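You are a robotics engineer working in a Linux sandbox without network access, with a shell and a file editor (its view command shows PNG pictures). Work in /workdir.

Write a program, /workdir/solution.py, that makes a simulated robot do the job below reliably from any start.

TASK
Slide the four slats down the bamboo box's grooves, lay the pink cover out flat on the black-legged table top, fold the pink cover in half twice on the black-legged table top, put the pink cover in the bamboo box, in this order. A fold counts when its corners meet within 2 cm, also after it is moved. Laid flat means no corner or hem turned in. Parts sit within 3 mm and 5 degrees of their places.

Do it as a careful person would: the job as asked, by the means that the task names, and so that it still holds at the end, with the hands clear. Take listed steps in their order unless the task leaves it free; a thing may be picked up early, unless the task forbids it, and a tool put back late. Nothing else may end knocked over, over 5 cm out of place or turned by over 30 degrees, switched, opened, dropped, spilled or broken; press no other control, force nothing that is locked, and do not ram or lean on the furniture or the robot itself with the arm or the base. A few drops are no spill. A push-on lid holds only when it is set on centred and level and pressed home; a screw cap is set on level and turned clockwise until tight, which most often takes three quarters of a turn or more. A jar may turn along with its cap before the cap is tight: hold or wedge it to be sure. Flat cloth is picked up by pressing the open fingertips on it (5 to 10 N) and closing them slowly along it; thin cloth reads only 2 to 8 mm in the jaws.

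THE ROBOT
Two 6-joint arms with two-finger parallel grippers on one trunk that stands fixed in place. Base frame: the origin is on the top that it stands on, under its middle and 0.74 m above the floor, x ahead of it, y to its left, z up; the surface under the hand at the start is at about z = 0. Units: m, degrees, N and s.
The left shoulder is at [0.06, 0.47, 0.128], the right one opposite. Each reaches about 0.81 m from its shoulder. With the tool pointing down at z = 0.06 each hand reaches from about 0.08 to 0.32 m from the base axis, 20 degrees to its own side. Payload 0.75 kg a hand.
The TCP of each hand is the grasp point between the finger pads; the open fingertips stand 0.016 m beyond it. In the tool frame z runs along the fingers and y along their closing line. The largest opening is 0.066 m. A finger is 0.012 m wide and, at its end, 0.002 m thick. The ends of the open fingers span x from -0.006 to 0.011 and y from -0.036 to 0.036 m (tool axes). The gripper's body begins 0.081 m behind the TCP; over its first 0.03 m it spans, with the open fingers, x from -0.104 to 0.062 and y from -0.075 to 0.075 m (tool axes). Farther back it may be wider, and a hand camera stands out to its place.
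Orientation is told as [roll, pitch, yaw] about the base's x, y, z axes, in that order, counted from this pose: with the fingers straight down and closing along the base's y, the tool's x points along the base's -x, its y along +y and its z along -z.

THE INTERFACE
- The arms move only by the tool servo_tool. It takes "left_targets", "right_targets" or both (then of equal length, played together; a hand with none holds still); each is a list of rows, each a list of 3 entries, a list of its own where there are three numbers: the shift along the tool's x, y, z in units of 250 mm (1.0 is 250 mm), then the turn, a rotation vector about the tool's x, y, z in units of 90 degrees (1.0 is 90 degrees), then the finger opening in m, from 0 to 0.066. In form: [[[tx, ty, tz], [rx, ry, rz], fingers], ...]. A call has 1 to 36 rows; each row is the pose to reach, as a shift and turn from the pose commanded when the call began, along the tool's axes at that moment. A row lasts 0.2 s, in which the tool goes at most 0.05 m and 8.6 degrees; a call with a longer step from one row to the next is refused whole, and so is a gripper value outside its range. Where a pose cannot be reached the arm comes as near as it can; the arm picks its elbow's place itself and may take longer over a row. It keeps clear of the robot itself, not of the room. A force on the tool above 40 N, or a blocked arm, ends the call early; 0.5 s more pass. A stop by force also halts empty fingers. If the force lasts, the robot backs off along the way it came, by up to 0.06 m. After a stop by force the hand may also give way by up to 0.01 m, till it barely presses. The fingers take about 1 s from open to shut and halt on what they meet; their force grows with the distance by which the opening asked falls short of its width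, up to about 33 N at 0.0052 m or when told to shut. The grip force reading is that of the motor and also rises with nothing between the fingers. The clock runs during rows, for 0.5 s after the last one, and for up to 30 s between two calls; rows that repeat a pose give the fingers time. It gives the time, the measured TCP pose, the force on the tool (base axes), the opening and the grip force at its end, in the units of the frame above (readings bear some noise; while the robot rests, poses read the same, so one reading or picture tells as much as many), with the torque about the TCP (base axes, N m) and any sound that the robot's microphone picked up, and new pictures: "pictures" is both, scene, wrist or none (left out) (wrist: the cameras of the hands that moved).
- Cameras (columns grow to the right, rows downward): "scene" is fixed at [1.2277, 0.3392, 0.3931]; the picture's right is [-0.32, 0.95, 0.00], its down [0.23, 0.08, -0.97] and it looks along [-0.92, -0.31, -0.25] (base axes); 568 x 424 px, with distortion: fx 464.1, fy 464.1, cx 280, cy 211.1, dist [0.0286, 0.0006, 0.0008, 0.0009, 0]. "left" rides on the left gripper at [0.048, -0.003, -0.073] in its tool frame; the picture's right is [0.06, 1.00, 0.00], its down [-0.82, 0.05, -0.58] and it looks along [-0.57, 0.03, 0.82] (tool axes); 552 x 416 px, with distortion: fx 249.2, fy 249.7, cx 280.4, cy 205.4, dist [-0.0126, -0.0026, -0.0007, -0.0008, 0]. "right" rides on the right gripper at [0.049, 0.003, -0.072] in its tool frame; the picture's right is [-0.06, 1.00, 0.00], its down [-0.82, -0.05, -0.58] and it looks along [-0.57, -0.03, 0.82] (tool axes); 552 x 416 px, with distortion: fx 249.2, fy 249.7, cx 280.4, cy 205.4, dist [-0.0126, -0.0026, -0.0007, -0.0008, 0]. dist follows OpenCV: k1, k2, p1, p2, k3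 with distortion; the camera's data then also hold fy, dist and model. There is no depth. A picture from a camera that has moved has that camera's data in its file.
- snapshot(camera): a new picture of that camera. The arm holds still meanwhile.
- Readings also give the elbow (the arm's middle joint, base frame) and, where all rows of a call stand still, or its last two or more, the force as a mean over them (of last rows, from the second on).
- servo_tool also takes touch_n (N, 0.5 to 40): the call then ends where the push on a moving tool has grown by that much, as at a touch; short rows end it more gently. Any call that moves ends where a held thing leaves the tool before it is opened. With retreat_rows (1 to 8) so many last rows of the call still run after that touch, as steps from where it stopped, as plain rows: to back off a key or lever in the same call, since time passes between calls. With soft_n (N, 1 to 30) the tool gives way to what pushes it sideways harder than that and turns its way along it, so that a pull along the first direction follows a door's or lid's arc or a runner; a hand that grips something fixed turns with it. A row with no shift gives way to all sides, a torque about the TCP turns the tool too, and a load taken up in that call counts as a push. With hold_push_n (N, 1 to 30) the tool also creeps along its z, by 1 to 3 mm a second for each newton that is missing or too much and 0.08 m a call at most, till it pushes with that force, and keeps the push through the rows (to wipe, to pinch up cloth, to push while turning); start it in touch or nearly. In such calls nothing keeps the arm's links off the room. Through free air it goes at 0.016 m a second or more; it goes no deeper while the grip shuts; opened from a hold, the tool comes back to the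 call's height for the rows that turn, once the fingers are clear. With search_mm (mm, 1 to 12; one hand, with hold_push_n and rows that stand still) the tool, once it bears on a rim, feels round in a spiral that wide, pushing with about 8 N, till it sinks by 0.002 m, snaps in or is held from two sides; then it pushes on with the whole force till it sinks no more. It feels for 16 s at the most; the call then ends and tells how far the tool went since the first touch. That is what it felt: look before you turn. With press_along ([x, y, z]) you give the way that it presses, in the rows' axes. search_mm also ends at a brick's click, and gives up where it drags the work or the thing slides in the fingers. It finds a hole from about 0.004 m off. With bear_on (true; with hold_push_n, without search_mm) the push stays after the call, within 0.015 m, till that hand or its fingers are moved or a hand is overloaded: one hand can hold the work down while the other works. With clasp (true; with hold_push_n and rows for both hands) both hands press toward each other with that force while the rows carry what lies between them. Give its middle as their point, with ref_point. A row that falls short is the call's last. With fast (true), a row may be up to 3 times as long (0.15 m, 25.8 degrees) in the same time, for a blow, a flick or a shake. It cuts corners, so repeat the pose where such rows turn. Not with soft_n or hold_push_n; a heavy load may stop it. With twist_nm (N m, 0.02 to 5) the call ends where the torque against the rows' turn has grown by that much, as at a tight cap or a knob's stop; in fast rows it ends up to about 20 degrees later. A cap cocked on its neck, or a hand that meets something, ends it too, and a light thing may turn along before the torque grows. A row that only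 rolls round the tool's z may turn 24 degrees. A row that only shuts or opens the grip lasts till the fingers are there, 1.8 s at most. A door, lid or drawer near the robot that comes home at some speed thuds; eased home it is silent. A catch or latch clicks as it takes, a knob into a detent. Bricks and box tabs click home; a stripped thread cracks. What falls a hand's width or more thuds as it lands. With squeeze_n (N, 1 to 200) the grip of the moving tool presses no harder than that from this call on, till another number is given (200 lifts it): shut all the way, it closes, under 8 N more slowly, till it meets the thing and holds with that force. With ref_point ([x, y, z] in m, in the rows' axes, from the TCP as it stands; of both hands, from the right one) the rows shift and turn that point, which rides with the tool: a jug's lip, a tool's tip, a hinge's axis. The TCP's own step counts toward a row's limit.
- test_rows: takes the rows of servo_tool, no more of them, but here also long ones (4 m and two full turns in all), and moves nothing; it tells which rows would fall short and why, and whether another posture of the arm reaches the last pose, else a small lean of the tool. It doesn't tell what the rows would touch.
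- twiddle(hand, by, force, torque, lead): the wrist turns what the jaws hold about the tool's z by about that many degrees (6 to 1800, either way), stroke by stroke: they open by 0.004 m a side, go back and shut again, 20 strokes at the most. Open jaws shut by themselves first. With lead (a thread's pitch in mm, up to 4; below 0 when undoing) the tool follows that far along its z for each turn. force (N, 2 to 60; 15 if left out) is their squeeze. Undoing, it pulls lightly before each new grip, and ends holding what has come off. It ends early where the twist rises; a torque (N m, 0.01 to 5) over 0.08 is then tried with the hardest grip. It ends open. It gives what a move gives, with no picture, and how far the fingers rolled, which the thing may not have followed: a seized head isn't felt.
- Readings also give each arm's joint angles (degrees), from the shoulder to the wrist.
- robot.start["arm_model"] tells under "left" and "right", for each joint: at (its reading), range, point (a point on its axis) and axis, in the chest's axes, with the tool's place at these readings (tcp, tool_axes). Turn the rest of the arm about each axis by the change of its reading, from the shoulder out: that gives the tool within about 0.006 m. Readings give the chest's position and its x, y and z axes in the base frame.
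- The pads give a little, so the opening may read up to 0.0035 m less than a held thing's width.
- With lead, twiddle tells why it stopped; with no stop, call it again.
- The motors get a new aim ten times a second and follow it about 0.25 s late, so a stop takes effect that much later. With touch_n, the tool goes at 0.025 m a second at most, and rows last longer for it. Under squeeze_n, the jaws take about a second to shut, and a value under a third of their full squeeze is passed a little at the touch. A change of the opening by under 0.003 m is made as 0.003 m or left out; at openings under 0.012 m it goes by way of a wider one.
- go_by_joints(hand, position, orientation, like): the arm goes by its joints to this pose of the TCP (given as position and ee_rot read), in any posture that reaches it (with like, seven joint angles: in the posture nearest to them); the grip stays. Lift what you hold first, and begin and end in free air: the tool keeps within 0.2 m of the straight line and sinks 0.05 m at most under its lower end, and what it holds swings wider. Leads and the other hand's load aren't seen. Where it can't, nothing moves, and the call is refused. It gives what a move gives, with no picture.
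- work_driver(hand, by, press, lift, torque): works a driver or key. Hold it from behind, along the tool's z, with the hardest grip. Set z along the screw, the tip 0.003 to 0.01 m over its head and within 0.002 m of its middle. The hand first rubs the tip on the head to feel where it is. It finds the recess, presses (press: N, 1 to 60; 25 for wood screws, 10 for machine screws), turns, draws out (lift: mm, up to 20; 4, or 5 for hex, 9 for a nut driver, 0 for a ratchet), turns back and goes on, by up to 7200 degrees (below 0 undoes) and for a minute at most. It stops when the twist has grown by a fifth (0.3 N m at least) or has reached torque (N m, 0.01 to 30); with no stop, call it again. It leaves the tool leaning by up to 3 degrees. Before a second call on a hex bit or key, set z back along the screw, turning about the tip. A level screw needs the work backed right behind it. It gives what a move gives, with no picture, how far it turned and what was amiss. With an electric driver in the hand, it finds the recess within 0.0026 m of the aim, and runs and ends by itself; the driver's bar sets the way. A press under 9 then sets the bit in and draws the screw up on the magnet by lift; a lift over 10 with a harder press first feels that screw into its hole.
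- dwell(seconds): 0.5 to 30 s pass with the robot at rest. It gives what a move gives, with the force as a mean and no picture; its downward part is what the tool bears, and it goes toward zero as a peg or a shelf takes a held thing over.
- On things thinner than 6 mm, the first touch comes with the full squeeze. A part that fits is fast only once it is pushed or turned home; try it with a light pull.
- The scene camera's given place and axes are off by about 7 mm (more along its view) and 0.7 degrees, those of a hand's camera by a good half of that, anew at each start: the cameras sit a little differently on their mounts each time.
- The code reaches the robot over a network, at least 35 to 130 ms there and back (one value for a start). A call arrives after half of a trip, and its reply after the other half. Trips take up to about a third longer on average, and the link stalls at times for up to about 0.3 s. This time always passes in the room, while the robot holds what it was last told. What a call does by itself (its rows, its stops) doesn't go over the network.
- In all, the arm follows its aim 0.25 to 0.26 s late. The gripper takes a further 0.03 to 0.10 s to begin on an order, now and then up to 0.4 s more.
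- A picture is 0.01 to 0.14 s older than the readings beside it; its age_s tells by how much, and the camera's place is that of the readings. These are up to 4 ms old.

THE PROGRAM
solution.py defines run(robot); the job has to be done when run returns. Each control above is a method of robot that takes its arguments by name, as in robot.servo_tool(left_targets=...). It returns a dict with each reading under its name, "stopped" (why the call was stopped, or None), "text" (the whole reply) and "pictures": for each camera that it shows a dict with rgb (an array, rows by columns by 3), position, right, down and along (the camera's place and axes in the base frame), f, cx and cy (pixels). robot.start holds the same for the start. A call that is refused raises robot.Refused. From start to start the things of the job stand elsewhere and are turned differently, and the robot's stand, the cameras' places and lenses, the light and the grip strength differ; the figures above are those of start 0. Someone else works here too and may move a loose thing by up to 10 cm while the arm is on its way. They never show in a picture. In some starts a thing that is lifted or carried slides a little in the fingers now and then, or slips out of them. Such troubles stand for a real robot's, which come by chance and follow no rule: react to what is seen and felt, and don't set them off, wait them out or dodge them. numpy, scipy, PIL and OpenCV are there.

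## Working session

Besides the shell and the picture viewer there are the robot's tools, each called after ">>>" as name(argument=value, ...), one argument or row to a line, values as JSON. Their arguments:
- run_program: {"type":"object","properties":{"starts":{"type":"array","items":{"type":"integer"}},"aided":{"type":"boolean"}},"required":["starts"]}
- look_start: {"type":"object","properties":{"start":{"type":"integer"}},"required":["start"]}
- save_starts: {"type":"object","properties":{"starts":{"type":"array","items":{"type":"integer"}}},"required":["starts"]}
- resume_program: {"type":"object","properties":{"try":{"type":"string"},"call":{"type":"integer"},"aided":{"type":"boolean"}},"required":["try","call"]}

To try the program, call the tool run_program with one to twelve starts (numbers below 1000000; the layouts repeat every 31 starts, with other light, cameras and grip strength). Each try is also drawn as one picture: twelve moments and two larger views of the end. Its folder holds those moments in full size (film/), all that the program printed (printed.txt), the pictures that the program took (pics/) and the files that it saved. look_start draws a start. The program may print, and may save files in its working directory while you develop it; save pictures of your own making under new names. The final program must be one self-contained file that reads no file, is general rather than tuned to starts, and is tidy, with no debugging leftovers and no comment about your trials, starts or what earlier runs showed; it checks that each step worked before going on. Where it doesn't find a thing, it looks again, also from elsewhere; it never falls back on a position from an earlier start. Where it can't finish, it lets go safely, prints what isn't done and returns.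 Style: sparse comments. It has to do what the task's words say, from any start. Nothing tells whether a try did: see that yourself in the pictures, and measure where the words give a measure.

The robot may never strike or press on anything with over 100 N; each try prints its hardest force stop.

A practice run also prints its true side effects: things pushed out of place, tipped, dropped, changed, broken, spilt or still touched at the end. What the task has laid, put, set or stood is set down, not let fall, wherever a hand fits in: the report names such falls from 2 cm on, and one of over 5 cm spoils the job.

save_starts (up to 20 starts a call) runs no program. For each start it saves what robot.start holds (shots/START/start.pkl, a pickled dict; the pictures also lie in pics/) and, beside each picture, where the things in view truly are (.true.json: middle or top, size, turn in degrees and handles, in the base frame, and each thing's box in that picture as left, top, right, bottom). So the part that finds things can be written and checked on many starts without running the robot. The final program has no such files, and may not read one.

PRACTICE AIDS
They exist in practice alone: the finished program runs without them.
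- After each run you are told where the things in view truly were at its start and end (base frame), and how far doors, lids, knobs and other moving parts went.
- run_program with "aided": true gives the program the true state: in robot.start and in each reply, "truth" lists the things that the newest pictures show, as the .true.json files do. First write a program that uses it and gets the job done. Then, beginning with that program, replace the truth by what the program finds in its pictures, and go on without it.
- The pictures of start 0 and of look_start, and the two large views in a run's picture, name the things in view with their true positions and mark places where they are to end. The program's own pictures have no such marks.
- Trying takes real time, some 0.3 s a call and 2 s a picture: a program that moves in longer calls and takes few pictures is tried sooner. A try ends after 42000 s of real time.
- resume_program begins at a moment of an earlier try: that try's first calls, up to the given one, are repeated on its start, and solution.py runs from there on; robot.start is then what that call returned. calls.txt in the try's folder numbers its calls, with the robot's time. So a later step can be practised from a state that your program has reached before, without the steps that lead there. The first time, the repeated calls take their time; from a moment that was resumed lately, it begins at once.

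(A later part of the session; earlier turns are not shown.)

```bash
cd /workdir && wc -l src/*.py && cat src/60_cloth.py
```

```text
  107 src/10_geom.py
  204 src/20_robot.py
  321 src/30_vision.py
  111 src/35_survey.py
   64 src/38_stray.py
  388 src/40_slats.py
  104 src/50_sight.py
  330 src/60_cloth.py
    5 src/90_main.py
 1634 total
# ---------------------------------------------------------------- the cover

def leaning(p, yaw, *leans):
    """Shut fingertips at p, the hand leaning toward each level vector by its length in degrees."""
    T = tool((0, 0, 0), yaw) @ shift(z=-TIP)
    for lean in leans:
        T = pose(R=rot(np.cross(UP, np.radians(lean)))) @ T
    return pose(p) @ T


def reaching(arm, p, yaw, lean=np.zeros(3), need=8):
    """The same, leaning toward the shoulder as much more as the reach takes."""
    home = unit(flat(arm.shoulder - p))
    for extra in np.arange(0, 50, 1.5):
        T = leaning(p, yaw, lean + extra * home)
        if arm.margin(T) > need:
            break
    return T


class Bite:
    """One fingertip pins the cloth while the other comes in along the table and gathers up its edge."""
    # layers to take (0: just the top one of several) -> opening, depth from the edge, push, greatest lean
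    KINDS = {0: (0.03, 0.042, 6, 0), 1: (0.044, 0.035, 6, 3), 2: (0.054, 0.043, 8, 6), 4: (OPEN, 0.058, 10, 20)}

    def __init__(self, arm, edge, inward, yaw, layers, tilt=0.0):
        self.arm, self.inward, self.layers = arm, inward, layers
        self.width, self.depth, self.push, self.lean = self.KINDS[layers]
        self.pin = flat(edge) + self.depth * inward + (0.003 * layers or 0.01) * UP
        self.yaw = wrap(yaw + wrap(heading(inward) + 90 - yaw, 180))
        self.side = np.cross(UP, inward) * np.sign(np.cross(UP, inward) @ (arm.shoulder - self.pin))
        for self.tilt in np.arange(tilt, 46, 1.5):
            self.start = self.at(self.width)
            self.margin = min(map(arm.margin, (self.start, self.at(0.005), shift(z=0.03) @ self.start)))
            if self.margin > 6:
                break

    def at(self, width):
        """The pose at this opening; the hand leans more as it shuts, to keep the outer fingertip down."""
        lean = min(self.lean, math.degrees(0.003 * self.layers / width))
        T = leaning(self.pin, self.yaw, self.tilt * self.side, -lean * self.inward)
        return T @ shift(y=-np.sign(T[:3, 1] @ self.inward) * width / 2)

    def left_behind(self, view):
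        """Whether a layer still lies where the edge was taken up."""
        spots = flat(self.pin) - np.outer(np.linspace(0.005, self.depth - 0.018, 6), self.inward) + 0.005 * UP
        uv = view.pixels(spots)[None]
        cloth = sample(tints(view), uv)[0, :, 0] > 0.17
        log('LEFT', self.arm.name, np.round(sample(tints(view), uv)[0, :, 0], 2), sample(view.hidden, uv)[0].astype(int)); im = view.rgb[..., ::-1].copy(); [cv2.circle(im, tuple(u), 2, (0, 255, 0), 1) for u in uv[0].astype(int).tolist()]; show('left', im)  #D
        return cloth.mean() > 0.4


class Cloth:
    """Spreads the cover in the lane between the box and the rack, folds it there and stows it."""
    NEAR = 0.125

    def __init__(self, rig, site):
        self.rig, self.site = rig, site
        self.giver, self.taker = site.nearest['rack'], site.nearest['box']
        self.lane = (site.places['box'] + site.places['rack'])[1, 3] / 2
        self.lays = 0

    def look(self, z=0.004, tag=''):
        rig, views, cover = self.rig, [], None
        for x, y, height, tilt in ((0.31, 0.25, 0.37, 16), (0.24, 0.25, 0.37, 25), (0.38, 0.25, 0.3, 12), (0.31, 0.25, 0.26, -12), (0.3, 0.4, 0.28, -12)):
            rig.move({a: tool((x, self.lane + y * a.side, height), -90 * a.side, -tilt) for a in rig.arms}, grip=OPEN, hold=2)
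            if rig.stopped not in (None, 'out of reach'):
                rig.park()
                continue
            views += [rig.look(a) for a in rig.arms]
            cover = Cover(views, z)
            if cover.found and cover.unseen.sum() < 3:
                break
        if not (cover and cover.found):
            raise Failed('the cover was not found')
        seen(tag, cover, views, self)  #D
        return cover

    def make_room(self):
        """Slides the empty rack a little aside if the cover would not lie flat between it and the box."""
        rig, arm, side = self.rig, self.giver, self.giver.side
        rack = self.site.places['rack'] @ turn(yaw=180 * (self.site.places['rack'][0, 0] < 0))
        square = np.array([(1, 1, 0), (1, -1, 0), (-1, 1, 0), (-1, -1, 0)])
        edge = (side * carry(rack, square * [*RACK_HALF, 0])[:, 1]).min()
        wall = (side * carry(self.site.places['box'], square * BOX_HALF)[:, 1]).max()
        need = min(0.035, SIDE + 0.06 - (edge - wall))
        log('ROOM', r1([edge * 1e3, wall * 1e3, need * 1e3]))  #D
        if need > 0.008:
            spot = rack @ shift(-side * 0.035 * np.clip(heading(rack[:3, 0]) / 10, -1, 1), -side * (RACK_HALF[1] + 0.015), 0.012)
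            T = spot @ leaning((0, 0, 0), 0)
            rig.move({arm: [shift(z=0.1) @ T, T]}, grip=0.0)
            rig.move({arm: shift(y=side * (0.017 + need)) @ T}, step=0.008)
            rig.move({arm: [shift(y=side * need) @ T, shift(y=side * need, z=0.1) @ T]})
            edge += need
        self.lane = side * min((edge + wall) / 2, wall + SIDE / 2 + 0.035)

    def pinch(self, bites):
        """Takes the cover up a little way; with several layers, checks that none has stayed down."""
        rig, arms = self.rig, [b.arm for b in bites]
        above = {b.arm: shift(z=0.014) @ b.start for b in bites}
        rig.move({a: [shift(z=0.04) @ T, T] for a, T in above.items()}, grip={b.arm: b.width for b in bites})
        rig.settle(above, 0.002, tries=3)
        rig.move({b.arm: shift(z=0.001) @ b.start for b in bites}, step=0.004)
        shut = np.clip((np.arange(15) - 4) / 9, 0, 1)
        plans = {b.arm: [(b.at(b.width + (0.005 - b.width) * s) @ inv(b.start) @ b.arm.aim, b.width * (1 - g), b.arm.lean, b.arm.goal)
                         for s, g in zip(shut[1:], shut)] for b in bites}
        if not rig.play(plans, 0.0, dict(hold_push_n=bites[0].push)):
            rig.grip({a: 0.0 for a in arms})
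        log('PINCH', [(b.arm.name, b.arm.width, round(b.tilt), round(b.margin), r1((carry(b.arm.pose, (0, 0, TIP)) - b.pin) * 1e3)) for b in bites])  #D

        def lifted(z, inward):
            return {b.arm: reaching(b.arm, flat(b.pin) + inward * b.inward + z * UP, b.yaw, b.tilt * b.side) for b in bites}

        if min(a.width for a in arms) > EMPTY:
            if bites[0].layers < 2:
                return True
            self.follow([lifted(0.03, 0), lifted(0.065, 0.018)], step=0.015, hold=1)
            if not any([b.left_behind(rig.look(b.arm)) for b in bites]):
                return True
        rig.move(lifted(0.018, -0.004), step=0.012, trust=0)
        self.release({b.arm: -b.inward for b in bites}, 0.03)
        return False

    def follow(self, goals, **options):
        """Carries the cover along a path of poses for each hand."""
        log('margins', [[round(a.margin(g[a])) for g in goals] for a in goals[0]])  #D
        self.rig.move({a: [g[a] for g in goals] for a in goals[0]}, trust=0, **options)
        if min(a.width for a in goals[0]) < EMPTY or self.rig.stopped not in (None, 'out of reach'):
            raise Slipped

    def release(self, ways, width=0.024):
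        """Opens a little and rises away along these level vectors, which lets the gathered edge drop open."""
        self.rig.grip({a: [0.013, width, width] for a in ways})
        self.rig.move({a: [pose(0.008 * u + 0.015 * UP) @ a.goal, pose(0.02 * u + 0.04 * UP) @ a.goal, shift(z=0.07) @ a.goal]
                       for a, u in ways.items()}, step=0.012, trust=0)

    def both(self, middle, half, yaw=0.0, tilt=0.0, lean=0.0):
        """Poses in which the two hands hold a hem taut and level."""
        F = pose(middle) @ turn(yaw=yaw)
        return {a: F @ shift(y=half * a.side) @ turn(pitch=lean) @ leaning((0, 0, 0), -90 * a.side, (0, tilt * a.side, 0))
                for a in self.rig.arms}

    def hems(self, cover, layered):
        """Pairs of bites on one hem, the most promising first, with half their span and how far that is off centre."""
        options, tips = [], cover.tips()
        for i, j in itertools.permutations(tips, 2):
            length = (j - i) % len(cover.outline) * cover.STEP
            if not 0.16 < length < SIDE + 0.08:
                continue
            merit = 4 * cover.hem[cover.run(i, 0, length)].mean() - 12 * max(0, abs(length - SIDE) - 0.015)
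            merit -= 3 * sum(tips[k] > 70 for k in cover.run(i, 0.04, length - 0.04) if k in tips)
            spots, whole = [], length > 0.24
            for k, way in ((i, 1), (j, -1)):
                clean = 65 < tips[k] < 110 and cover.hem[cover.run(k, -0.03, 0.03)].mean() > 0.9
                inset = 0.015 + 0.015 * layered if clean else 0.07 if whole else 0.025
                point, inward = cover.line(cover.run(k, way * max(0.01, inset - 0.03), way * (inset + 0.04)))
                along = way * np.cross(inward, UP)
                edge = point + along * (inset - along @ (point - cover.outline[k]))
                merit += 0.5 * clean + cover.hem[cover.run(k, way * (inset - 0.015), way * (inset + 0.015))].mean()
                spots.append((edge, inward, inset))
            for sense in (1, -1):
                left, right = spots[::sense]
                span = left[0] - right[0] + 0.04 * (left[1] - right[1])
                tilt = np.clip(270 * (0.245 - np.linalg.norm(span)), 0, 30)
                if np.linalg.norm(span) > 0.12 and unit(span)[1] > (-0.2 if np.linalg.norm(span) > 0.2 else 0.7):
                    bites = [Bite(a, edge, inward, heading(sense * inward) - 90 * a.side, 0 if layered else 1, tilt)
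                             for a, (edge, inward, _) in zip(self.rig.arms, (left, right))]
                    if all(b.margin > 6 and self.roomy(b) for b in bites):
                        cost = sum(b.tilt for b in bites) / 100 - unit(span)[1] - 0.1 * sense - merit
                        apart = SIDE - left[2] - right[2] if whole else np.linalg.norm(span)
                        options.append((cost, bites, apart / 2, 0.7 * (right[2] - left[2])))
        options.sort(key=lambda o: o[0])
        log('HEMS', [(round(-m, 2), [r1(b.pin[:2] * 1e3) + [round(b.yaw)] for b in bs], round(h, 3)) for m, bs, h, _ in options[:3]])  #D
        return [o[1:] for o in options]

    def roomy(self, bite):
        """Whether the open fingers keep off the box and the robot's trunk."""
        points = carry(bite.start, [(0, y * (bite.width / 2 + 0.025), 0) for y in (-1, 1)])
        inside = np.abs(carry(inv(self.site.places['box']), points)[:, :2]).max(1) < BOX_HALF + 0.008
        return not inside.any() and np.linalg.norm(bite.pin[:2]) > 0.12

    def lay(self, bites, half, aside):
        """Hangs the cover up by one hem and trails it out along the lane."""
        y, least = self.lane + aside, 270 * (0.245 - 2 * half)
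        self.follow([{b.arm: reaching(b.arm, b.pin + 0.045 * UP, b.yaw, b.tilt * b.side) for b in bites}], step=0.02)
        x = (bites[0].pin[0] + bites[1].pin[0]) / 2
        self.follow([self.both((0.4 * x + 0.07, y, 0.23), half - 0.002, 0, max(20, least)), self.both((0.08, y, 0.37), half, 0, 32)], hold=3, step=0.03)
        peek(self.rig, 'hang')  #D
        path = [self.both((x, y, z), half, 0, max(tilt, least), lean) for x, z, tilt, lean in
                ((0.12, 0.345, 30, 0), (0.22, 0.27, 25, 0), (0.34, 0.15, 12, 3), (0.44, 0.05, 3, 3), (0.49, 0.016, 0, 3))]
        self.follow(path[:2], step=0.025)
        self.follow(path[2:], step=0.02, hold=1)
        log('LAID', [(a.width, r1((a.pose - a.goal)[:3, 3] * 1e3)) for a in self.rig.arms])  #D
        self.release({a: np.array([0.5, 0, 0]) for a in self.rig.arms}, 0.03)

    def is_flat(self, cover):
        c = cover.corners()
        edges = np.roll(c, -1, 0) - c
        sides = np.linalg.norm(edges, axis=1)
        dent = (np.cross(edges[:, None] / sides[:, None, None], cover.outline - c[:, None])[..., 2]).min(0).max()
        distances = np.linalg.norm(cover.outline[:, None] - c, axis=2)
        turned_in = (cover.read(cover.white, cover.outline + 0.028 * cover.inward) > 0.5) & (distances.min(1) > 0.03)
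        log('FLAT', r1(sides * 1e3), round(cover.area / SIDE ** 2, 3), r1(dent * 1e3), r1(distances.min(0).max() * 1e3), int((~cover.hem).sum()), int(turned_in.sum()), r1(heading(edges[1] - edges[3])))  #D
        return (sides.min() > SIDE - 0.014 and cover.area > 0.965 * SIDE ** 2 and dent < 0.013
                and distances.min(0).max() < 0.008 and (~cover.hem).sum() < 10 and turned_in.sum() < 4)

    def is_folded(self, cover, folds):
        c, face = cover.corners(), cover.face()
        sides = np.linalg.norm(np.roll(c, -1, 0) - c, axis=1)
        log('FOLDED', folds, r1(sides * 1e3), round(cover.area / (sides[::2].mean() * sides[1::2].mean()), 3), np.round((face - c)[:, :2] * 1e3).astype(int).tolist())  #D
        return abs(cover.area * 2 ** folds / SIDE ** 2 - 1.05) < 0.25

    def spread(self, cover):
        options = self.hems(cover, self.lays > 0 and cover.area < 0.65 * SIDE ** 2)
        if not options:
            raise Failed('no hem of the cover can be taken')
        if self.pinch(options[0][0]):
            self.lays += 1
            self.lay(*options[0])

    def land(self, path, way):
        """Follows a path slowly, making up on its last leg for how far the hands lag or sag before it."""
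        self.follow(path[:-1], step=0.015, hold=1)
        misses = {a: (a.pose - a.goal)[:3, 3] for a in path[-1]}
        across = np.cross(UP, way)
        drift = np.mean(list(misses.values()), 0) @ across
        self.follow([{a: pose(across * (misses[a] @ across - drift) - misses[a]) @ T for a, T in path[-1].items()}], step=0.01, hold=1)
        log('DOWN', [(a.width, r1(misses[a] * 1e3), r1((a.pose - T)[:3, 3] * 1e3)) for a, T in path[-1].items()])  #D

    def fold(self, cover, layers):
        """Both hands bring the far edge onto the near one.

        The outer layer falls short in the second fold, so the first one is set a little aside to share that out."""
        insets, tilt, short, aside = ((0.015, 0.015), 0, 0.003, 0.009) if layers == 1 else ((0.024, 0.024), 27, 0.0, 0.0)
        c = cover.corners()
        far, near = unit(c[3] - c[2]), unit(c[0] - c[1])
        back, out = np.cross(UP, far), np.cross(near, UP)
        bites = [Bite(a, cover.rim(p - inset * a.side * far, back), back, -90 * a.side, layers, tilt)
                 for a, p, inset in zip(self.rig.arms, (c[3], c[2]), insets)]
        if not self.pinch(bites):
            return False
        start, half = flat(bites[0].pin + bites[1].pin) / 2, np.linalg.norm(bites[0].pin - bites[1].pin) / 2 + 0.001
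        end = (c[0] + c[1]) / 2 + (bites[0].depth + short) * out + aside * near
        path = [self.both(start + s * (end - start) + (z + 0.012 * s * (layers - 1)) * UP, half, heading(s * (out + back) - back), tilt, -lean)
                for s, z, lean in ((0, 0.03, 0), (0.08, 0.07, 0), (0.25, 0.125, 0), (0.5, 0.15, 0), (0.72, 0.125, 10),
                                   (0.87, 0.075, 15), (0.94, 0.04, 17), (1, 0.02, 17))]
        self.follow(path[layers - 1:4], step=0.025)
        self.land(path[4:], out)
        peek(self.rig, 'down%d' % layers)  #D
        self.release({a: -out for a in self.rig.arms})
        return True

    def turn_strip(self, cover):
        """Presses on both ends of the once folded cover and slides it round to lie lengthwise."""
        rig, c = self.rig, cover.corners()
        along = max(c[0] + c[3] - c[1] - c[2], c[0] + c[1] - c[2] - c[3], key=np.linalg.norm)
        start, yaw, goal = c.mean(0), heading(along) - 90, np.array([self.NEAR + SIDE / 2, -0.035, 0])

        def at(s, z):
            F = pose(start + s * (goal - start)) @ turn(yaw=yaw + s * wrap(90 - yaw))
            return {a: reaching(a, carry(F, (-0.04 * a.side, 0.138 * a.side, z)), heading(F[:3, 0]) - 90 * a.side) for a in rig.arms}

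        rig.move({a: [at(0, 0.06)[a], at(0, 0.02)[a]] for a in rig.arms}, grip=0.0)
        rig.move(at(0, 0.008), step=0.004)
        rig.move({a: [at(s, 0.008)[a] for s in np.clip(np.arange(-2, 31) / 30, 0, 1)] for a in rig.arms}, trust=0, hold_push_n=5)
        rig.move({a: shift(z=0.06) @ a.goal for a in rig.arms}, step=0.015)

    def stow(self, cover):
        """One hand takes all four corners, and trails the folded cover into the box along its diagonal."""
        rig, arm, c = self.rig, self.taker, cover.corners()
        out = unit(unit(c[0] - c[1]) + unit(c[2] - c[1]))
        rig.move({self.giver: self.giver.rest, arm: vantage(self.site.places['box'][:3, 3], 90, 10, 0.3)}, hold=2)
        self.site.sight(arm, 'box')
        bite = Bite(arm, c[1], out, 135, 4)
        if not self.pinch([bite]):
            return False
        pin = flat(bite.pin)
        self.follow([{arm: reaching(arm, pin + s * out + z * UP, bite.yaw)} for s, z in ((0.06, 0.15), (0.11, 0.23), (0.11, 0.3))], step=0.018)
        peek(rig, 'shang')  #D
        box = self.site.places['box']
        way = max(((box @ turn(yaw=45 + 90 * k))[:3, 0] for k in range(4)), key=lambda v: v @ out)
        yaw, end = bite.yaw + wrap(heading(way) - heading(out)), box[:3, 3] + FLOOR * UP + (bite.depth - SIDE / 8 ** 0.5) * way
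        path = [{arm: reaching(arm, end + s * way + z * UP, yaw, -lean * way)} for s, z, lean in
                ((0.17, 0.295, 0), (0.205, 0.235, 0), (0.15, 0.19, 0), (0.08, 0.125, 5), (0.025, 0.06, 8), (0, 0.028, 8))]
        self.follow(path[:1], step=0.025, hold=4)
        self.follow(path[1:2], step=0.02, hold=3)
        self.follow(path[2:], step=0.012, hold=1)
        self.release({arm: -0.3 * way}, 0.03)
        return True

    def is_stowed(self):
        rig, arm, box, views = self.rig, self.taker, self.site.places['box'], []
        for yaw, x in ((90, 0), (0, 0.02), (0, -0.03)):
            rig.move({arm: vantage(box[:3, 3] + [x, 0, 0.02], yaw, 5, 0.31)}, grip=OPEN, hold=2)
            views.append(rig.look(arm))
        cover = Cover(views, FLOOR + 0.018)
        seen('end', cover, views, self)  #D
        log('INBOX', r1(np.abs(carry(inv(box), cover.outline)[:, :2]).max(0) * 1e3), cover.unseen.sum())  #D
        return cover.found and np.abs(carry(inv(box), cover.outline)[:, :2]).max() < GROOVE_AT + 0.008 and self.is_folded(cover, 2)

    def let_go(self):
        """Sets down what the hands still hold."""
        holding = [a for a in self.rig.arms if a.opening == 0 and a.width > EMPTY]
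        if holding:
            self.rig.move({a: shift(z=0.05 - a.pose[2, 3]) @ a.pose for a in holding}, step=0.02)
        self.release({a: np.zeros(3) for a in self.rig.arms}, 0.03)

    def run(self):
        self.make_room()
        self.finish(0)

    def finish(self, folds):
        for attempt in range(14):
            cover = self.look((0.004, 0.009, 0.018)[folds], ('flat%d' % self.lays, 'fold1', 'fold2')[folds])
            if folds and not self.is_folded(cover, folds):
                folds = 0
            c = cover.corners()
            try:
                if folds == 0 and not self.is_flat(cover):
                    self.spread(cover)
                elif folds == 1 and np.linalg.norm(c[0] - c[1]) > np.linalg.norm(c[1] - c[2]):
                    self.turn_strip(cover)
                elif folds < 2:
                    folds += self.fold(cover, folds + 1)
                elif self.stow(cover):
                    return self.is_stowed()
            except Slipped:
                log('SLIPPED', self.rig.stopped, [a.width for a in self.rig.arms])  #D
                self.let_go()
        raise Failed('the cover is not folded and in the box')
```

```bash
cd /workdir && cat src/50_sight.py src/90_main.py exp/full.py dev/build.sh
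```

```text
# ---------------------------------------------------------------- the cover in pictures

SIDE, HEM, EMPTY = 0.376, 0.011, 0.0022


def tints(view):
    """Per pixel, how much bluer than the wood it is and how much paler than the cover's pink."""
    colour = np.log(view.image + 8)
    red, blue = colour[..., 0] - colour[..., 1], colour[..., 2] - colour[..., 1]
    lit = view.image[..., 0] > 0.45 * np.median(view.image[..., 0][view.hidden < 0.5])
    clear = lit & (view.hidden < 0.5)
    wood = clear & (np.abs(blue - np.percentile(blue[clear], 25)) < 0.06)
    blue = (blue - np.median(blue[wood])) * lit
    pink = clear & (blue > 0.14) & (red > np.median(red[wood]) + 0.02)
    pale = (np.median(red[pink]) if pink.sum() > 200 else 1.0) - red
    return np.dstack([blue, pale]).astype(np.float32)


def largest(mask, weights):
    """The connected part of a mask that holds the most weight, with its holes filled."""
    count, labels = cv2.connectedComponents(mask.astype(np.uint8), connectivity=4)
    best = np.bincount(labels.ravel(), (weights * mask).ravel(), count).argmax()
    contours, _ = cv2.findContours(((labels == best) & (mask > 0)).astype(np.uint8), cv2.RETR_EXTERNAL, cv2.CHAIN_APPROX_NONE)
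    return cv2.drawContours(np.zeros(mask.shape, np.uint8), contours, -1, 1, -1)


class Cover:
    """The cover from above, pieced together from several views as if it lay at height z."""
    CELL, STEP, ORIGIN, SIZE = 0.00125, 0.0025, np.array([-0.05, -0.62, 0.0]), (600, 880)

    def __init__(self, views, z):
        self.z, cells = z, np.dstack([*np.indices(self.SIZE), np.zeros(self.SIZE)])
        points = self.ORIGIN + self.CELL * cells + z * UP
        nearest, tint = np.full(self.SIZE, np.inf), np.zeros((*self.SIZE, 2), np.float32)
        for view in views:
            uv, distance = view.pixels(points), np.linalg.norm(points - view.T[:3, 3], axis=2)
            better = view.inside(uv) & (sample(view.hidden, uv) < 0.01) & (distance < nearest)
            nearest[better], tint[better] = distance[better], sample(tints(view), uv)[better]
        cloth = tint[..., 0] > 0.12
        self.pink = cv2.morphologyEx((cloth & (tint[..., 1] < 0.11)).astype(np.uint8), cv2.MORPH_OPEN, disc(2))
        self.white = (cloth & (tint[..., 1] >= 0.11)).astype(np.uint8)
        cloth = cv2.morphologyEx(cloth * cv2.dilate(self.pink, disc(24)), cv2.MORPH_OPEN, disc(1))
        self.mask = largest(cv2.morphologyEx(cloth, cv2.MORPH_CLOSE, disc(2)), self.pink)
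        self.area = self.mask.sum() * self.CELL ** 2
        self.found = (self.mask & self.pink).sum() * self.CELL ** 2 > 0.004
        if self.found:
            self.outline = self.trace(self.mask)
            self.middle = self.ORIGIN + self.CELL * cells[self.mask > 0].mean(0)
            self.inward = np.cross(UP, np.roll(self.outline, -4, 0) - np.roll(self.outline, 4, 0))
            self.inward /= np.linalg.norm(self.inward, axis=1, keepdims=True) + 1e-9
            self.hem = sum(self.read(self.white, self.outline + k * self.inward) for k in (0.003, 0.005, 0.007, 0.009)) > 1.5
            self.unseen = self.read(np.isinf(nearest), self.outline - 0.005 * self.inward) > 0.5

    def read(self, image, points):
        cells = (np.reshape(points, (1, -1, 3)) - self.ORIGIN) / self.CELL
        return sample(image.astype(np.float32), cells[..., 1::-1])[0]

    def trace(self, mask):
        """Evenly spaced points round a mask, counterclockwise."""
        contour = max(cv2.findContours(mask, cv2.RETR_EXTERNAL, cv2.CHAIN_APPROX_NONE)[0], key=len)[:, 0, ::-1]
        P = self.ORIGIN + self.CELL * np.c_[contour, np.zeros(len(contour))]
        P = sum(np.roll(P, k, 0) for k in range(-2, 3)) / 5
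        P = P[::int(np.sign(np.cross(P, np.roll(P, -1, 0))[:, 2].sum()))]
        s = np.r_[0, np.cumsum(np.linalg.norm(np.diff(P, axis=0), axis=1))]
        return np.column_stack([np.interp(np.arange(0, s[-1], self.STEP), s, p) for p in P.T])

    def run(self, start, first, last):
        """Indices of the outline from first to last metres past a start."""
        return (start + np.arange(round(min(first, last) / self.STEP), round(max(first, last) / self.STEP) + 1)) % len(self.outline)

    def tips(self):
        """The outline's convex bends, as index -> degrees."""
        P = self.outline
        before, after = P - np.roll(P, 10, 0), np.roll(P, -10, 0) - P
        bend = np.degrees(np.arctan2(np.cross(before, after)[:, 2], (before * after).sum(1)))
        return {i: bend[i] for i in np.flatnonzero(bend > 45) if bend[self.run(i, -0.03, 0.03)].argmax() == 12}

    def line(self, indices):
        """A point on this piece of the outline and its inward normal."""
        P = self.outline[indices]
        along = np.linalg.svd(P - P.mean(0))[2][0]
        return P.mean(0), np.cross(UP, along * np.sign(along @ (P[-1] - P[0])))

    def corners(self, outline=None):
        """Near left, near right, far right and far left corner of the oblong that holds all layers."""
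        P = self.outline if outline is None else outline
        yaw = wrap(cv2.minAreaRect(1000 * self.outline[:, :2].astype(np.float32))[2], 90)
        corners = []
        for k in range(4):
            F = turn(yaw=yaw + 90 * k + 90)
            local = carry(inv(F), P)
            near = local[np.linalg.norm(local - local[local.sum(1).argmax()], axis=1) < 0.045]
            corners.append(carry(F, np.percentile(near, 90, axis=0)))
        return np.array(corners)

    def face(self):
        """The corners of the top layer's pink, inside its hem."""
        return self.corners(self.trace(largest(self.pink, self.mask)))

    def rim(self, point, inward):
        """The outermost place of the outline in line with this point."""
        d = self.outline - point
        d = d[(np.abs(d @ np.cross(UP, inward)) < 0.012) & (np.abs(d @ inward) < 0.03)]
        return point + inward * ((d @ inward).min() + 0.001 if len(d) else 0.0)
def run(robot):
    rig = Rig(robot)
    site = Site(rig)
    site.survey()
    Slats(rig, site).run()
def run(robot):
    rig = Rig(robot); site = Site(rig); site.survey()
    Slats(rig, site).run(); mark('slats', rig, site)
    Cloth(rig, site).run()
#!/bin/bash
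# build.sh [final | extra.py]
cd /workdir
if [ "$1" = final ]; then cat src/*.py | grep -v '#D$' > solution.py
else cat src/*.py $1 dev/hook.py > solution.py; fi
python3 -m py_compile solution.py; cat src/*.py dev/hook.py > dev/lib.py
```

```bash
cd /workdir && cat src/10_geom.py src/20_robot.py dev/hook.py
```

```text
"""Builds the bamboo box from its four slats, then spreads, folds and stows the pink cover."""
import itertools
import math

import cv2
import numpy as np

OPEN = 0.066
TIP = 0.016
DOWN = np.diag([-1.0, 1.0, -1.0])
UP = np.array([0.0, 0.0, 1.0])


class Failed(Exception):
    """The job can't be finished."""


class Slipped(Exception):
    """What was carried has left the hand."""


# ---------------------------------------------------------------- geometry

def rot(v):
    return cv2.Rodrigues(np.asarray(v, float))[0]


def rotvec(R):
    w = np.array([R[2, 1] - R[1, 2], R[0, 2] - R[2, 0], R[1, 0] - R[0, 1]]) / 2
    sin, cos = np.linalg.norm(w), (np.trace(R) - 1) / 2
    if sin > 1e-6:
        return w * math.atan2(sin, cos) / sin
    return w if cos > 0 else cv2.Rodrigues(np.ascontiguousarray(R))[0].ravel()


def pose(p=(0, 0, 0), R=None):
    T = np.eye(4)
    T[:3, 3] = p
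    if R is not None:
        T[:3, :3] = R
    return T


def shift(x=0.0, y=0.0, z=0.0):
    return pose((x, y, z))


def turn(roll=0.0, pitch=0.0, yaw=0.0):
    r, p, y = np.radians([roll, pitch, yaw])
    return pose(R=rot([0, 0, y]) @ rot([0, p, 0]) @ rot([r, 0, 0]))


def tool(p, yaw=0.0, pitch=0.0, roll=0.0):
    return pose(p, turn(roll, pitch, yaw)[:3, :3] @ DOWN)


def inv(T):
    return pose(-T[:3, :3].T @ T[:3, 3], T[:3, :3].T)


def nudge(v):
    return pose(v[:3], rot(v[3:]))


def gap(A, B):
    """The shift and turn from pose A to pose B, in A's axes."""
    D = inv(A) @ B
    return np.r_[D[:3, 3], rotvec(D[:3, :3])]


def carry(T, points):
    return np.asarray(points, float) @ T[:3, :3].T + T[:3, 3]


def skew(v):
    return np.array([[0, -v[2], v[1]], [v[2], 0, -v[0]], [-v[1], v[0], 0]])


def adjoint(T):
    R = T[:3, :3]
    return np.block([[R, skew(T[:3, 3]) @ R], [np.zeros((3, 3)), R]])


def spread(mm, degrees):
    return np.diag(np.r_[np.ones(3) * mm / 1000, np.radians(np.ones(3) * degrees)] ** 2)


def unit(v):
    return np.asarray(v, float) / (np.linalg.norm(v) + 1e-12)


def flat(p):
    return np.array([p[0], p[1], 0.0])


def heading(v):
    return math.degrees(math.atan2(v[1], v[0]))


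def wrap(degrees, period=360.0):
    return (degrees + period / 2) % period - period / 2


def on_table(T):
    return shift(T[0, 3], T[1, 3]) @ turn(yaw=heading(T[:3, 0]))


# ---------------------------------------------------------------- arms

class Arm:
    """Kinematics of one arm, with its calibration and an estimate of the pose last commanded."""
    UPPER, FORE, HAND = np.array([0.06, 0.0, 0.3]), 0.3, 0.2
    LOW = np.radians([-172, -100, 20, -170, 8, -171])
    HIGH = np.radians([172, 68, 168, 170, 122, 171])

    def __init__(self, name, start):
        self.name = name
        self.shoulder = np.add(start['arm_model'][name]['point'][1], start['chest position'])
        self.side = math.copysign(1, self.shoulder[1])
        self.rest = tool((0.3, 0.38 * self.side, 0.24))
        self.offsets, self.base, self.mount = np.zeros((3, 6))
        self.lean = np.zeros(6)
        self.update(start)
        self.opening = min(OPEN, self.width + 0.001)
        self.aim = self.command(self.q, self.lean)
        self.goal = self.pose
        self.lens = inv(self.read) @ camera_pose(start['pictures'][name])

    def update(self, reply):
        self.read = pose(reply[self.name + '_position'], turn(*reply[self.name + '_ee_rot'])[:3, :3] @ DOWN)
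        self.q = self.solve(self.read)
        self.width = reply[self.name + '_gripper_width']
        self.force = np.array(reply[self.name + '_wrist_force'])

    def chain(self, q):
        R1 = rot([0, 0, q[0]])
        R2 = R1 @ rot([0, q[1], 0])
        R3 = R1 @ rot([0, q[1] + q[2], 0])
        R4 = R3 @ rot([0, 0, q[3]])
        R5 = R4 @ rot([0, q[4], 0])
        elbow = self.shoulder + R2 @ self.UPPER
        wrist = elbow + self.FORE * R3[:, 2]
        T = pose(wrist + self.HAND * R5[:, 2], R5 @ rot([0, 0, q[5]]))
        axes = np.array([UP, R1[:, 1], R1[:, 1], R3[:, 2], R4[:, 1], R5[:, 2]])
        points = np.array([self.shoulder, self.shoulder, elbow, wrist, wrist, wrist])
        return T, np.vstack([np.cross(axes, T[:3, 3] - points).T, axes.T])

    def solve(self, T):
        w = T[:3, 3] - self.HAND * T[:3, 2] - self.shoulder
        a, b, d = np.linalg.norm(self.UPPER), self.FORE, np.linalg.norm(w)
        swing, line = math.atan2(w[1], w[0]), math.atan2(math.hypot(w[0], w[1]), w[2])
        upper = line - math.acos(np.clip((a * a + d * d - b * b) / (2 * a * d), -1, 1))
        fore = line + math.acos(np.clip((b * b + d * d - a * a) / (2 * b * d), -1, 1))
        lift = upper - math.atan2(self.UPPER[0], self.UPPER[2])
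        W = (rot([0, 0, swing]) @ rot([0, fore, 0])).T @ T[:3, :3]
        return np.array([swing, lift, fore - lift, math.atan2(W[1, 2], W[0, 2]),
                         math.acos(np.clip(W[2, 2], -1, 1)), math.atan2(W[2, 1], -W[2, 0])])

    @property
    def stand(self):
        return pose(self.shoulder) @ nudge(self.base) @ pose(-self.shoulder)

    def true_pose(self, q):
        return self.stand @ self.chain(q + self.offsets)[0]

    def joints_for(self, T):
        return self.solve(inv(self.stand) @ T) - self.offsets

    @property
    def pose(self):
        return self.true_pose(self.q)

    def margin(self, T):
        """Degrees that the nearest joint has left at this pose."""
        q = self.joints_for(T)
        return math.degrees(min((q - self.LOW).min(), (self.HIGH - q).min()))

    def command(self, q, lean):
        """The pose to command so that the soft, sticky joints come to rest at q."""
        reach = -self.chain(q)[1][2, 1]
        sag, play = [0, -3.0 * reach, 0, 0, 0, 0], np.array([0.17, 0.45 + 1.1 * abs(reach), 0.5, 0.2, 0.26, 0.23])
        return self.chain(q + np.radians(sag + play * lean))[0]

    def between(self, A, B):
        """Poses from A to B as a function of 0..1, rolling the way that the last joint allows."""
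        axis = np.cross(A[:3, 2], B[:3, 2])
        swing = unit(axis) * math.atan2(np.linalg.norm(axis), A[:3, 2] @ B[:3, 2])
        rest = (rot(swing) @ A[:3, :3]).T @ B[:3, :3]
        roll = math.atan2(rest[1, 0], rest[0, 0])

        def at(s, roll):
            return pose(A[:3, 3] + s * (B[:3, 3] - A[:3, 3]), rot(s * swing) @ A[:3, :3] @ rot([0, 0, s * roll]))

        last = [self.joints_for(at(s, roll))[5] for s in np.linspace(0, 1, 9)]
        if np.abs(np.diff(last)).max() > math.pi:
            roll -= 2 * math.pi * round((np.unwrap(last)[-1] - last[-1]) / (2 * math.pi))
        return (lambda s: at(s, roll)), math.degrees(math.hypot(np.linalg.norm(swing), roll))


class Rig:
    """Moves both arms along paths given as true poses, and takes pictures."""

    def __init__(self, robot):
        self.robot = robot
        self.left, self.right = Arm('left', robot.start), Arm('right', robot.start)
        self.arms = [self.left, self.right]
        self.stopped = None

    def other(self, arm):
        return self.right if arm is self.left else self.left

    def move(self, paths, grip=None, step=0.035, spin=7.0, hold=0, trust=0.5, slack=1.0, **options):
        """paths: arm -> pose or poses. trust: how far the readings correct the aim. slack: share of friction made up."""
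        paths = {a: (p if isinstance(p, list) else [p]) for a, p in paths.items()}
        tracks = {a: [] for a in paths}
        for i in range(max(map(len, paths.values()))):
            legs, count = {}, 1
            for a, path in paths.items():
                A, B = (tracks[a][-1] if i else a.goal), path[min(i, len(path) - 1)]
                legs[a], angle = a.between(A, B)
                count = max(count, math.ceil(np.linalg.norm(B[:3, 3] - A[:3, 3]) / step), math.ceil(angle / spin))
            for a in paths:
                tracks[a] += [legs[a](k / count) for k in range(1, count + 1)]
        plans = {}
        for a, track in tracks.items():
            q, lean, plans[a] = a.q, a.lean, []
            openings = grip.get(a) if isinstance(grip, dict) else grip
            openings = np.atleast_1d(a.opening if openings is None else openings)
            for k in range(max(len(track) + hold, len(openings))):
                T = track[min(k, len(track) - 1)]
                new = a.joints_for(T)
                lean = np.clip(lean + (new - q) / np.radians(0.06), -1, 1)
                q = new
                plans[a].append((a.command(q, slack * lean), openings[min(k, len(openings) - 1)], lean, T))
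        return self.play(plans, trust, options)

    def play(self, plans, trust, options):
        rows = {a: [] for a in plans}
        for k in range(max(map(len, plans.values()))):
            now = {a: plan[min(k, len(plan) - 1)] for a, plan in plans.items()}
            before = {a: rows[a][-1][0] if k else a.aim for a in plans}
            steps = {a: gap(before[a], now[a][0]) for a in plans}
            count = max(math.ceil(max(np.linalg.norm(v[:3]) / 0.049, np.linalg.norm(v[3:]) / 0.147, 1))
                        for v in steps.values())
            for a in plans:
                rows[a] += [(before[a] @ nudge(steps[a] * j / count), *now[a][1:]) for j in range(1, count + 1)]
        total = len(next(iter(rows.values())))
        size = 1
        first = 0
        while first < total:
            size = min(36, total - first)
            for a in plans:
                turned = np.cumsum([np.linalg.norm(gap(p[0], r[0])[3:]) for p, r in
                                    zip([(a.aim,)] + rows[a][first:], rows[a][first:first + size])])
                size = min(size, int((turned < 2.8).sum()))
            targets = {}
            for a in plans:
                moves = [(gap(a.aim, r[0]), r[1]) for r in rows[a][first:first + size]]
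                targets[a.name + '_targets'] = [[(v[:3] / 0.25).tolist(), (v[3:] / (math.pi / 2)).tolist(),
                                                 float(np.clip(g, 0, OPEN))] for v, g in moves]
            reply = self.robot.servo_tool(**targets, **options)
            first += size
            self.stopped = reply['stopped'] or ('out of reach' if 'out of reach' in reply['text'] else None)
            for a in self.arms:
                a.update(reply)
            for a in plans:
                a.aim, a.opening, a.lean, a.goal = rows[a][first - 1]
                if self.stopped or 'hold_push_n' in options:
                    a.lean, a.goal = np.zeros(6), a.pose
                    a.aim = a.command(a.q, a.lean)
                elif first == total:
                    a.aim = a.aim @ nudge(trust * gap(a.aim, a.command(a.q, a.lean)))
            log('  move', reply['time'], size, self.stopped, *[(a.name[0], r1(a.pose[:3, 3] * 1e3), r1((a.pose - a.goal)[:3, 3] * 1e3), r1(np.degrees(gap(a.goal, a.pose)[3:])), a.width, r1(a.force)) for a in plans])  #D
            if self.stopped:
                log('  STOP', [l for l in reply['text'].split('\n') if not l.startswith(('left_', 'right_', 'time', 'chest')) and 'allow a turn' not in l])  #D
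                return False
        return True

    def settle(self, goals, within=0.001, lever=0.1, tries=6):
        """Corrects in free air till each hand is this close to its goal."""
        for _ in range(tries):
            errors = {a: gap(T, a.pose) for a, T in goals.items()}
            far = {a: goals[a] for a, e in errors.items()
                   if max(np.linalg.norm(e[:3]), lever * np.linalg.norm(e[3:])) > within}
            if not far:
                return True
            for a in far:
                a.aim = a.command(a.q, 0.6 * a.lean)
            if not self.move(far, hold=1, trust=1.0, slack=0.6):
                return False
        return False

    def grip(self, openings, **options):
        plans = {a: [(a.aim, g, a.lean, a.goal) for g in np.atleast_1d(gs)] for a, gs in openings.items()}
        return self.play(plans, 0.0, options)

    def let_go(self):
        """Opens both hands and draws them back and up."""
        self.grip({a: min(OPEN, max(a.opening, a.width + 0.025)) for a in self.arms})
        for a in self.arms:
            T = a.pose @ shift(z=-0.04 * (a.pose[2, 3] < 0.2))
            self.move({a: [T, shift(z=max(0, 0.2 - T[2, 3])) @ T]}, step=0.02)

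    def park(self):
        self.let_go()
        self.move({a: a.rest for a in self.arms})

    def look(self, arm):
        return View(self.robot.snapshot(camera=arm.name)['pictures'][arm.name], arm)


import pickle as _pk, time as _tm
_LOG = []; _DBG = []
def r1(v): return [round(float(x), 1) for x in np.ravel(v)]
def log(*a):
    _DBG.append(' '.join(str(x) for x in a))
def show(name, im):
    cv2.imwrite(f'd_{len(_LOG):03d}_{name}.png', im)
def draw(fit, k=1):
    v = fit.view
    im = cv2.resize(v.rgb[..., ::-1], None, fx=k, fy=k, interpolation=cv2.INTER_CUBIC)
    ok = fit.shape.visible(carry(inv(fit.T), v.T[:3, 3]))
    for u in v.pixels(carry(fit.T, fit.shape.P[ok])): cv2.circle(im, tuple(int(round(x)) for x in (u + .5) * k - .5), 0 if k < 3 else 1, (255, 255, 0), -1)
    return im
def truth(name):
    for kind, kw, rep in _LOG[::-1]:
        t = [x for x in rep.get('truth', []) if x['name'] == name and 'top' not in x]
        if t or rep.get('pictures'): return t
    return []
class _Rec:
    def __init__(s, robot):
        s.r = robot; s.start = robot.start; s.Refused = robot.Refused; _LOG.append(('start', {}, dict(robot.start)))
    def __getattr__(s, n):
        def f(**kw):
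            rep = getattr(s.r, n)(**kw); _LOG.append((n, kw, dict(rep)))
            if n == 'snapshot': log('  snap', len(_LOG) - 1, kw['camera'])
            return rep
        return f
_run = run
def run(robot):
    t0 = _tm.time()
    try: _run(_Rec(robot))
    except Exception:
        import traceback; log(traceback.format_exc()); print(traceback.format_exc()[-120:])
    finally:
        log('real time', round(_tm.time() - t0), 'cpu', round(_tm.process_time()))
        open('dbg.txt', 'w').write('\n'.join(_DBG) + '\n')
        for n, kw, rep in _LOG:
            if rep.get('pictures'): rep['pictures'] = {c: dict(p, rgb=cv2.imencode('.png', np.asarray(p['rgb']))[1]) for c, p in rep['pictures'].items()}
        _pk.dump(_LOG, open('log.pkl', 'wb'))
_MARKS = {}
_BASE = globals().get('_BASE', 0)
def mark(name, rig, site, **extra):
    arms = {a.name: dict(a.__dict__) for a in rig.arms}
    _MARKS[name] = dict(call=_BASE + len(_LOG) - 1, arms=arms, places=dict(site.places), walls=list(site.walls), slots=list(site.slots),
                        nearest={n: a.name for n, a in site.nearest.items()}, extra=extra)
    log('MARK', name, _MARKS[name]['call'])
    _pk.dump(_MARKS, open('marks.pkl', 'wb'))
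def restore(robot, st):
    rig = Rig.__new__(Rig); rig.robot = robot; rig.stopped = None
    for n, d in st['arms'].items():
        a = Arm.__new__(Arm); a.__dict__.update(d); a.rest = tool((0.3, 0.38 * a.side, 0.24)); setattr(rig, n, a)
    rig.arms = [rig.left, rig.right]
    site = Site(rig); site.places = dict(st['places']); site.walls = list(st['walls']); site.slots = list(st['slots'])
    site.nearest = {n: getattr(rig, a) for n, a in st['nearest'].items()}
    return rig, site
def cloth_truth(tag=''):
    t = truth('pink cover')
    if t:
        log('TRUE', tag, (np.array(t[0]['own_corners']) * 1e3).round().astype(int).tolist(), t[0]['lies_open'], t[0]['top_z'], {k: v for k, v in t[0].items() if k not in ('name', 'centre', 'corners', 'own_corners', 'lies_open', 'top_z', 'box')})
        return np.array(t[0]['own_corners'])
def film(rig, tag, cams=('scene',)):
    for c in cams[::-1]:
        p = rig.robot.snapshot(camera=c)['pictures'][c]
        show(tag + '_' + c, np.asarray(p['rgb'])[..., 2::-1])
    return cloth_truth(tag)
def peek(rig, tag, cams=('scene',)):
    return film(rig, tag, cams)
def top_view(cover, views, z=0.005, box=(0.06, 0.56, -0.31, 0.21), res=0.00125):
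    X, Y = np.meshgrid(np.arange(box[0], box[1], res), np.arange(box[2], box[3], res), indexing='ij')
    G = np.stack([X, Y, 0 * X + z], -1); im = np.zeros(G.shape, np.uint8); near = np.full(X.shape, np.inf)
    for v in views:
        uv, d = v.pixels(G), np.linalg.norm(G - v.T[:3, 3], axis=2)
        ok = v.inside(uv) & (sample(v.hidden, uv) < 0.01) & (d < near)
        near[ok] = d[ok]; im[ok] = sample(v.rgb, uv)[ok][:, ::-1]
    px = lambda p: (int(round((p[1] - box[2]) / res)), int(round((p[0] - box[0]) / res)))
    for p, h in zip(cover.outline[::2], cover.hem[::2]): cv2.circle(im, px(p), 0, (0, 160, 0) if h else (0, 0, 255), -1)
    return im, px
def seen(tag, cover, views, cloth):
    im, px = top_view(cover, views, cover.z, *([(0.06, 0.56, -0.62, -0.1)] if tag == 'end' else [])); c = cover.corners()
    if tag == 'fold1' and np.linalg.norm(c[0] - c[1]) < np.linalg.norm(c[1] - c[2]): tag = 'turned'
    t = cloth_truth(tag)
    log('SEEN', tag, len(views), (cover.corners()[:, :2] * 1e3).round().astype(int).tolist(), (cover.face()[:, :2] * 1e3).round().astype(int).tolist())
    if t is not None:
        for p in t: cv2.circle(im, px(p), 3, (255, 0, 0), 1)
    show('top_' + tag, im[::-1, ::-1].copy())
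    mark(tag, cloth.rig, cloth.site, lane=cloth.lane)
def stray_seen(S, rig, site):
    out = []
    for v, m in zip(S.views, S.maps):
        im = v.rgb[..., ::-1].copy(); im[m > 0.5] = im[m > 0.5] // 2 + [0, 100, 0]; im[np.abs(m) < 0.05] //= 2
        for u in v.pixels(carry(S.T, slat_shape(v, S.T).P)): cv2.circle(im, tuple(u.round().astype(int).tolist()), 1, (255, 255, 0), -1)
        out.append(im[:300, 60:500])
    show('stray', np.hstack(out[:4]))
    ts = sorted(truth('side slat'), key=lambda t: np.linalg.norm(S.T[:3, 3] - t['centre']))[:1]
    log('CLOSE', S.support.round(2), r1(S.T[:3, 3] * 1e3), [(r1((S.T[:3, 3] - t['centre']) * 1e3), round(wrap(heading(S.T[:3, 0]) - t['yaw'], 180), 1), round(abs(wrap(math.degrees(math.acos(S.T[2, 2])), 180))), round(abs(wrap(t['tilt'], 180)))) for t in ts])
    mark('stray%d' % len(_MARKS), rig, site)
```

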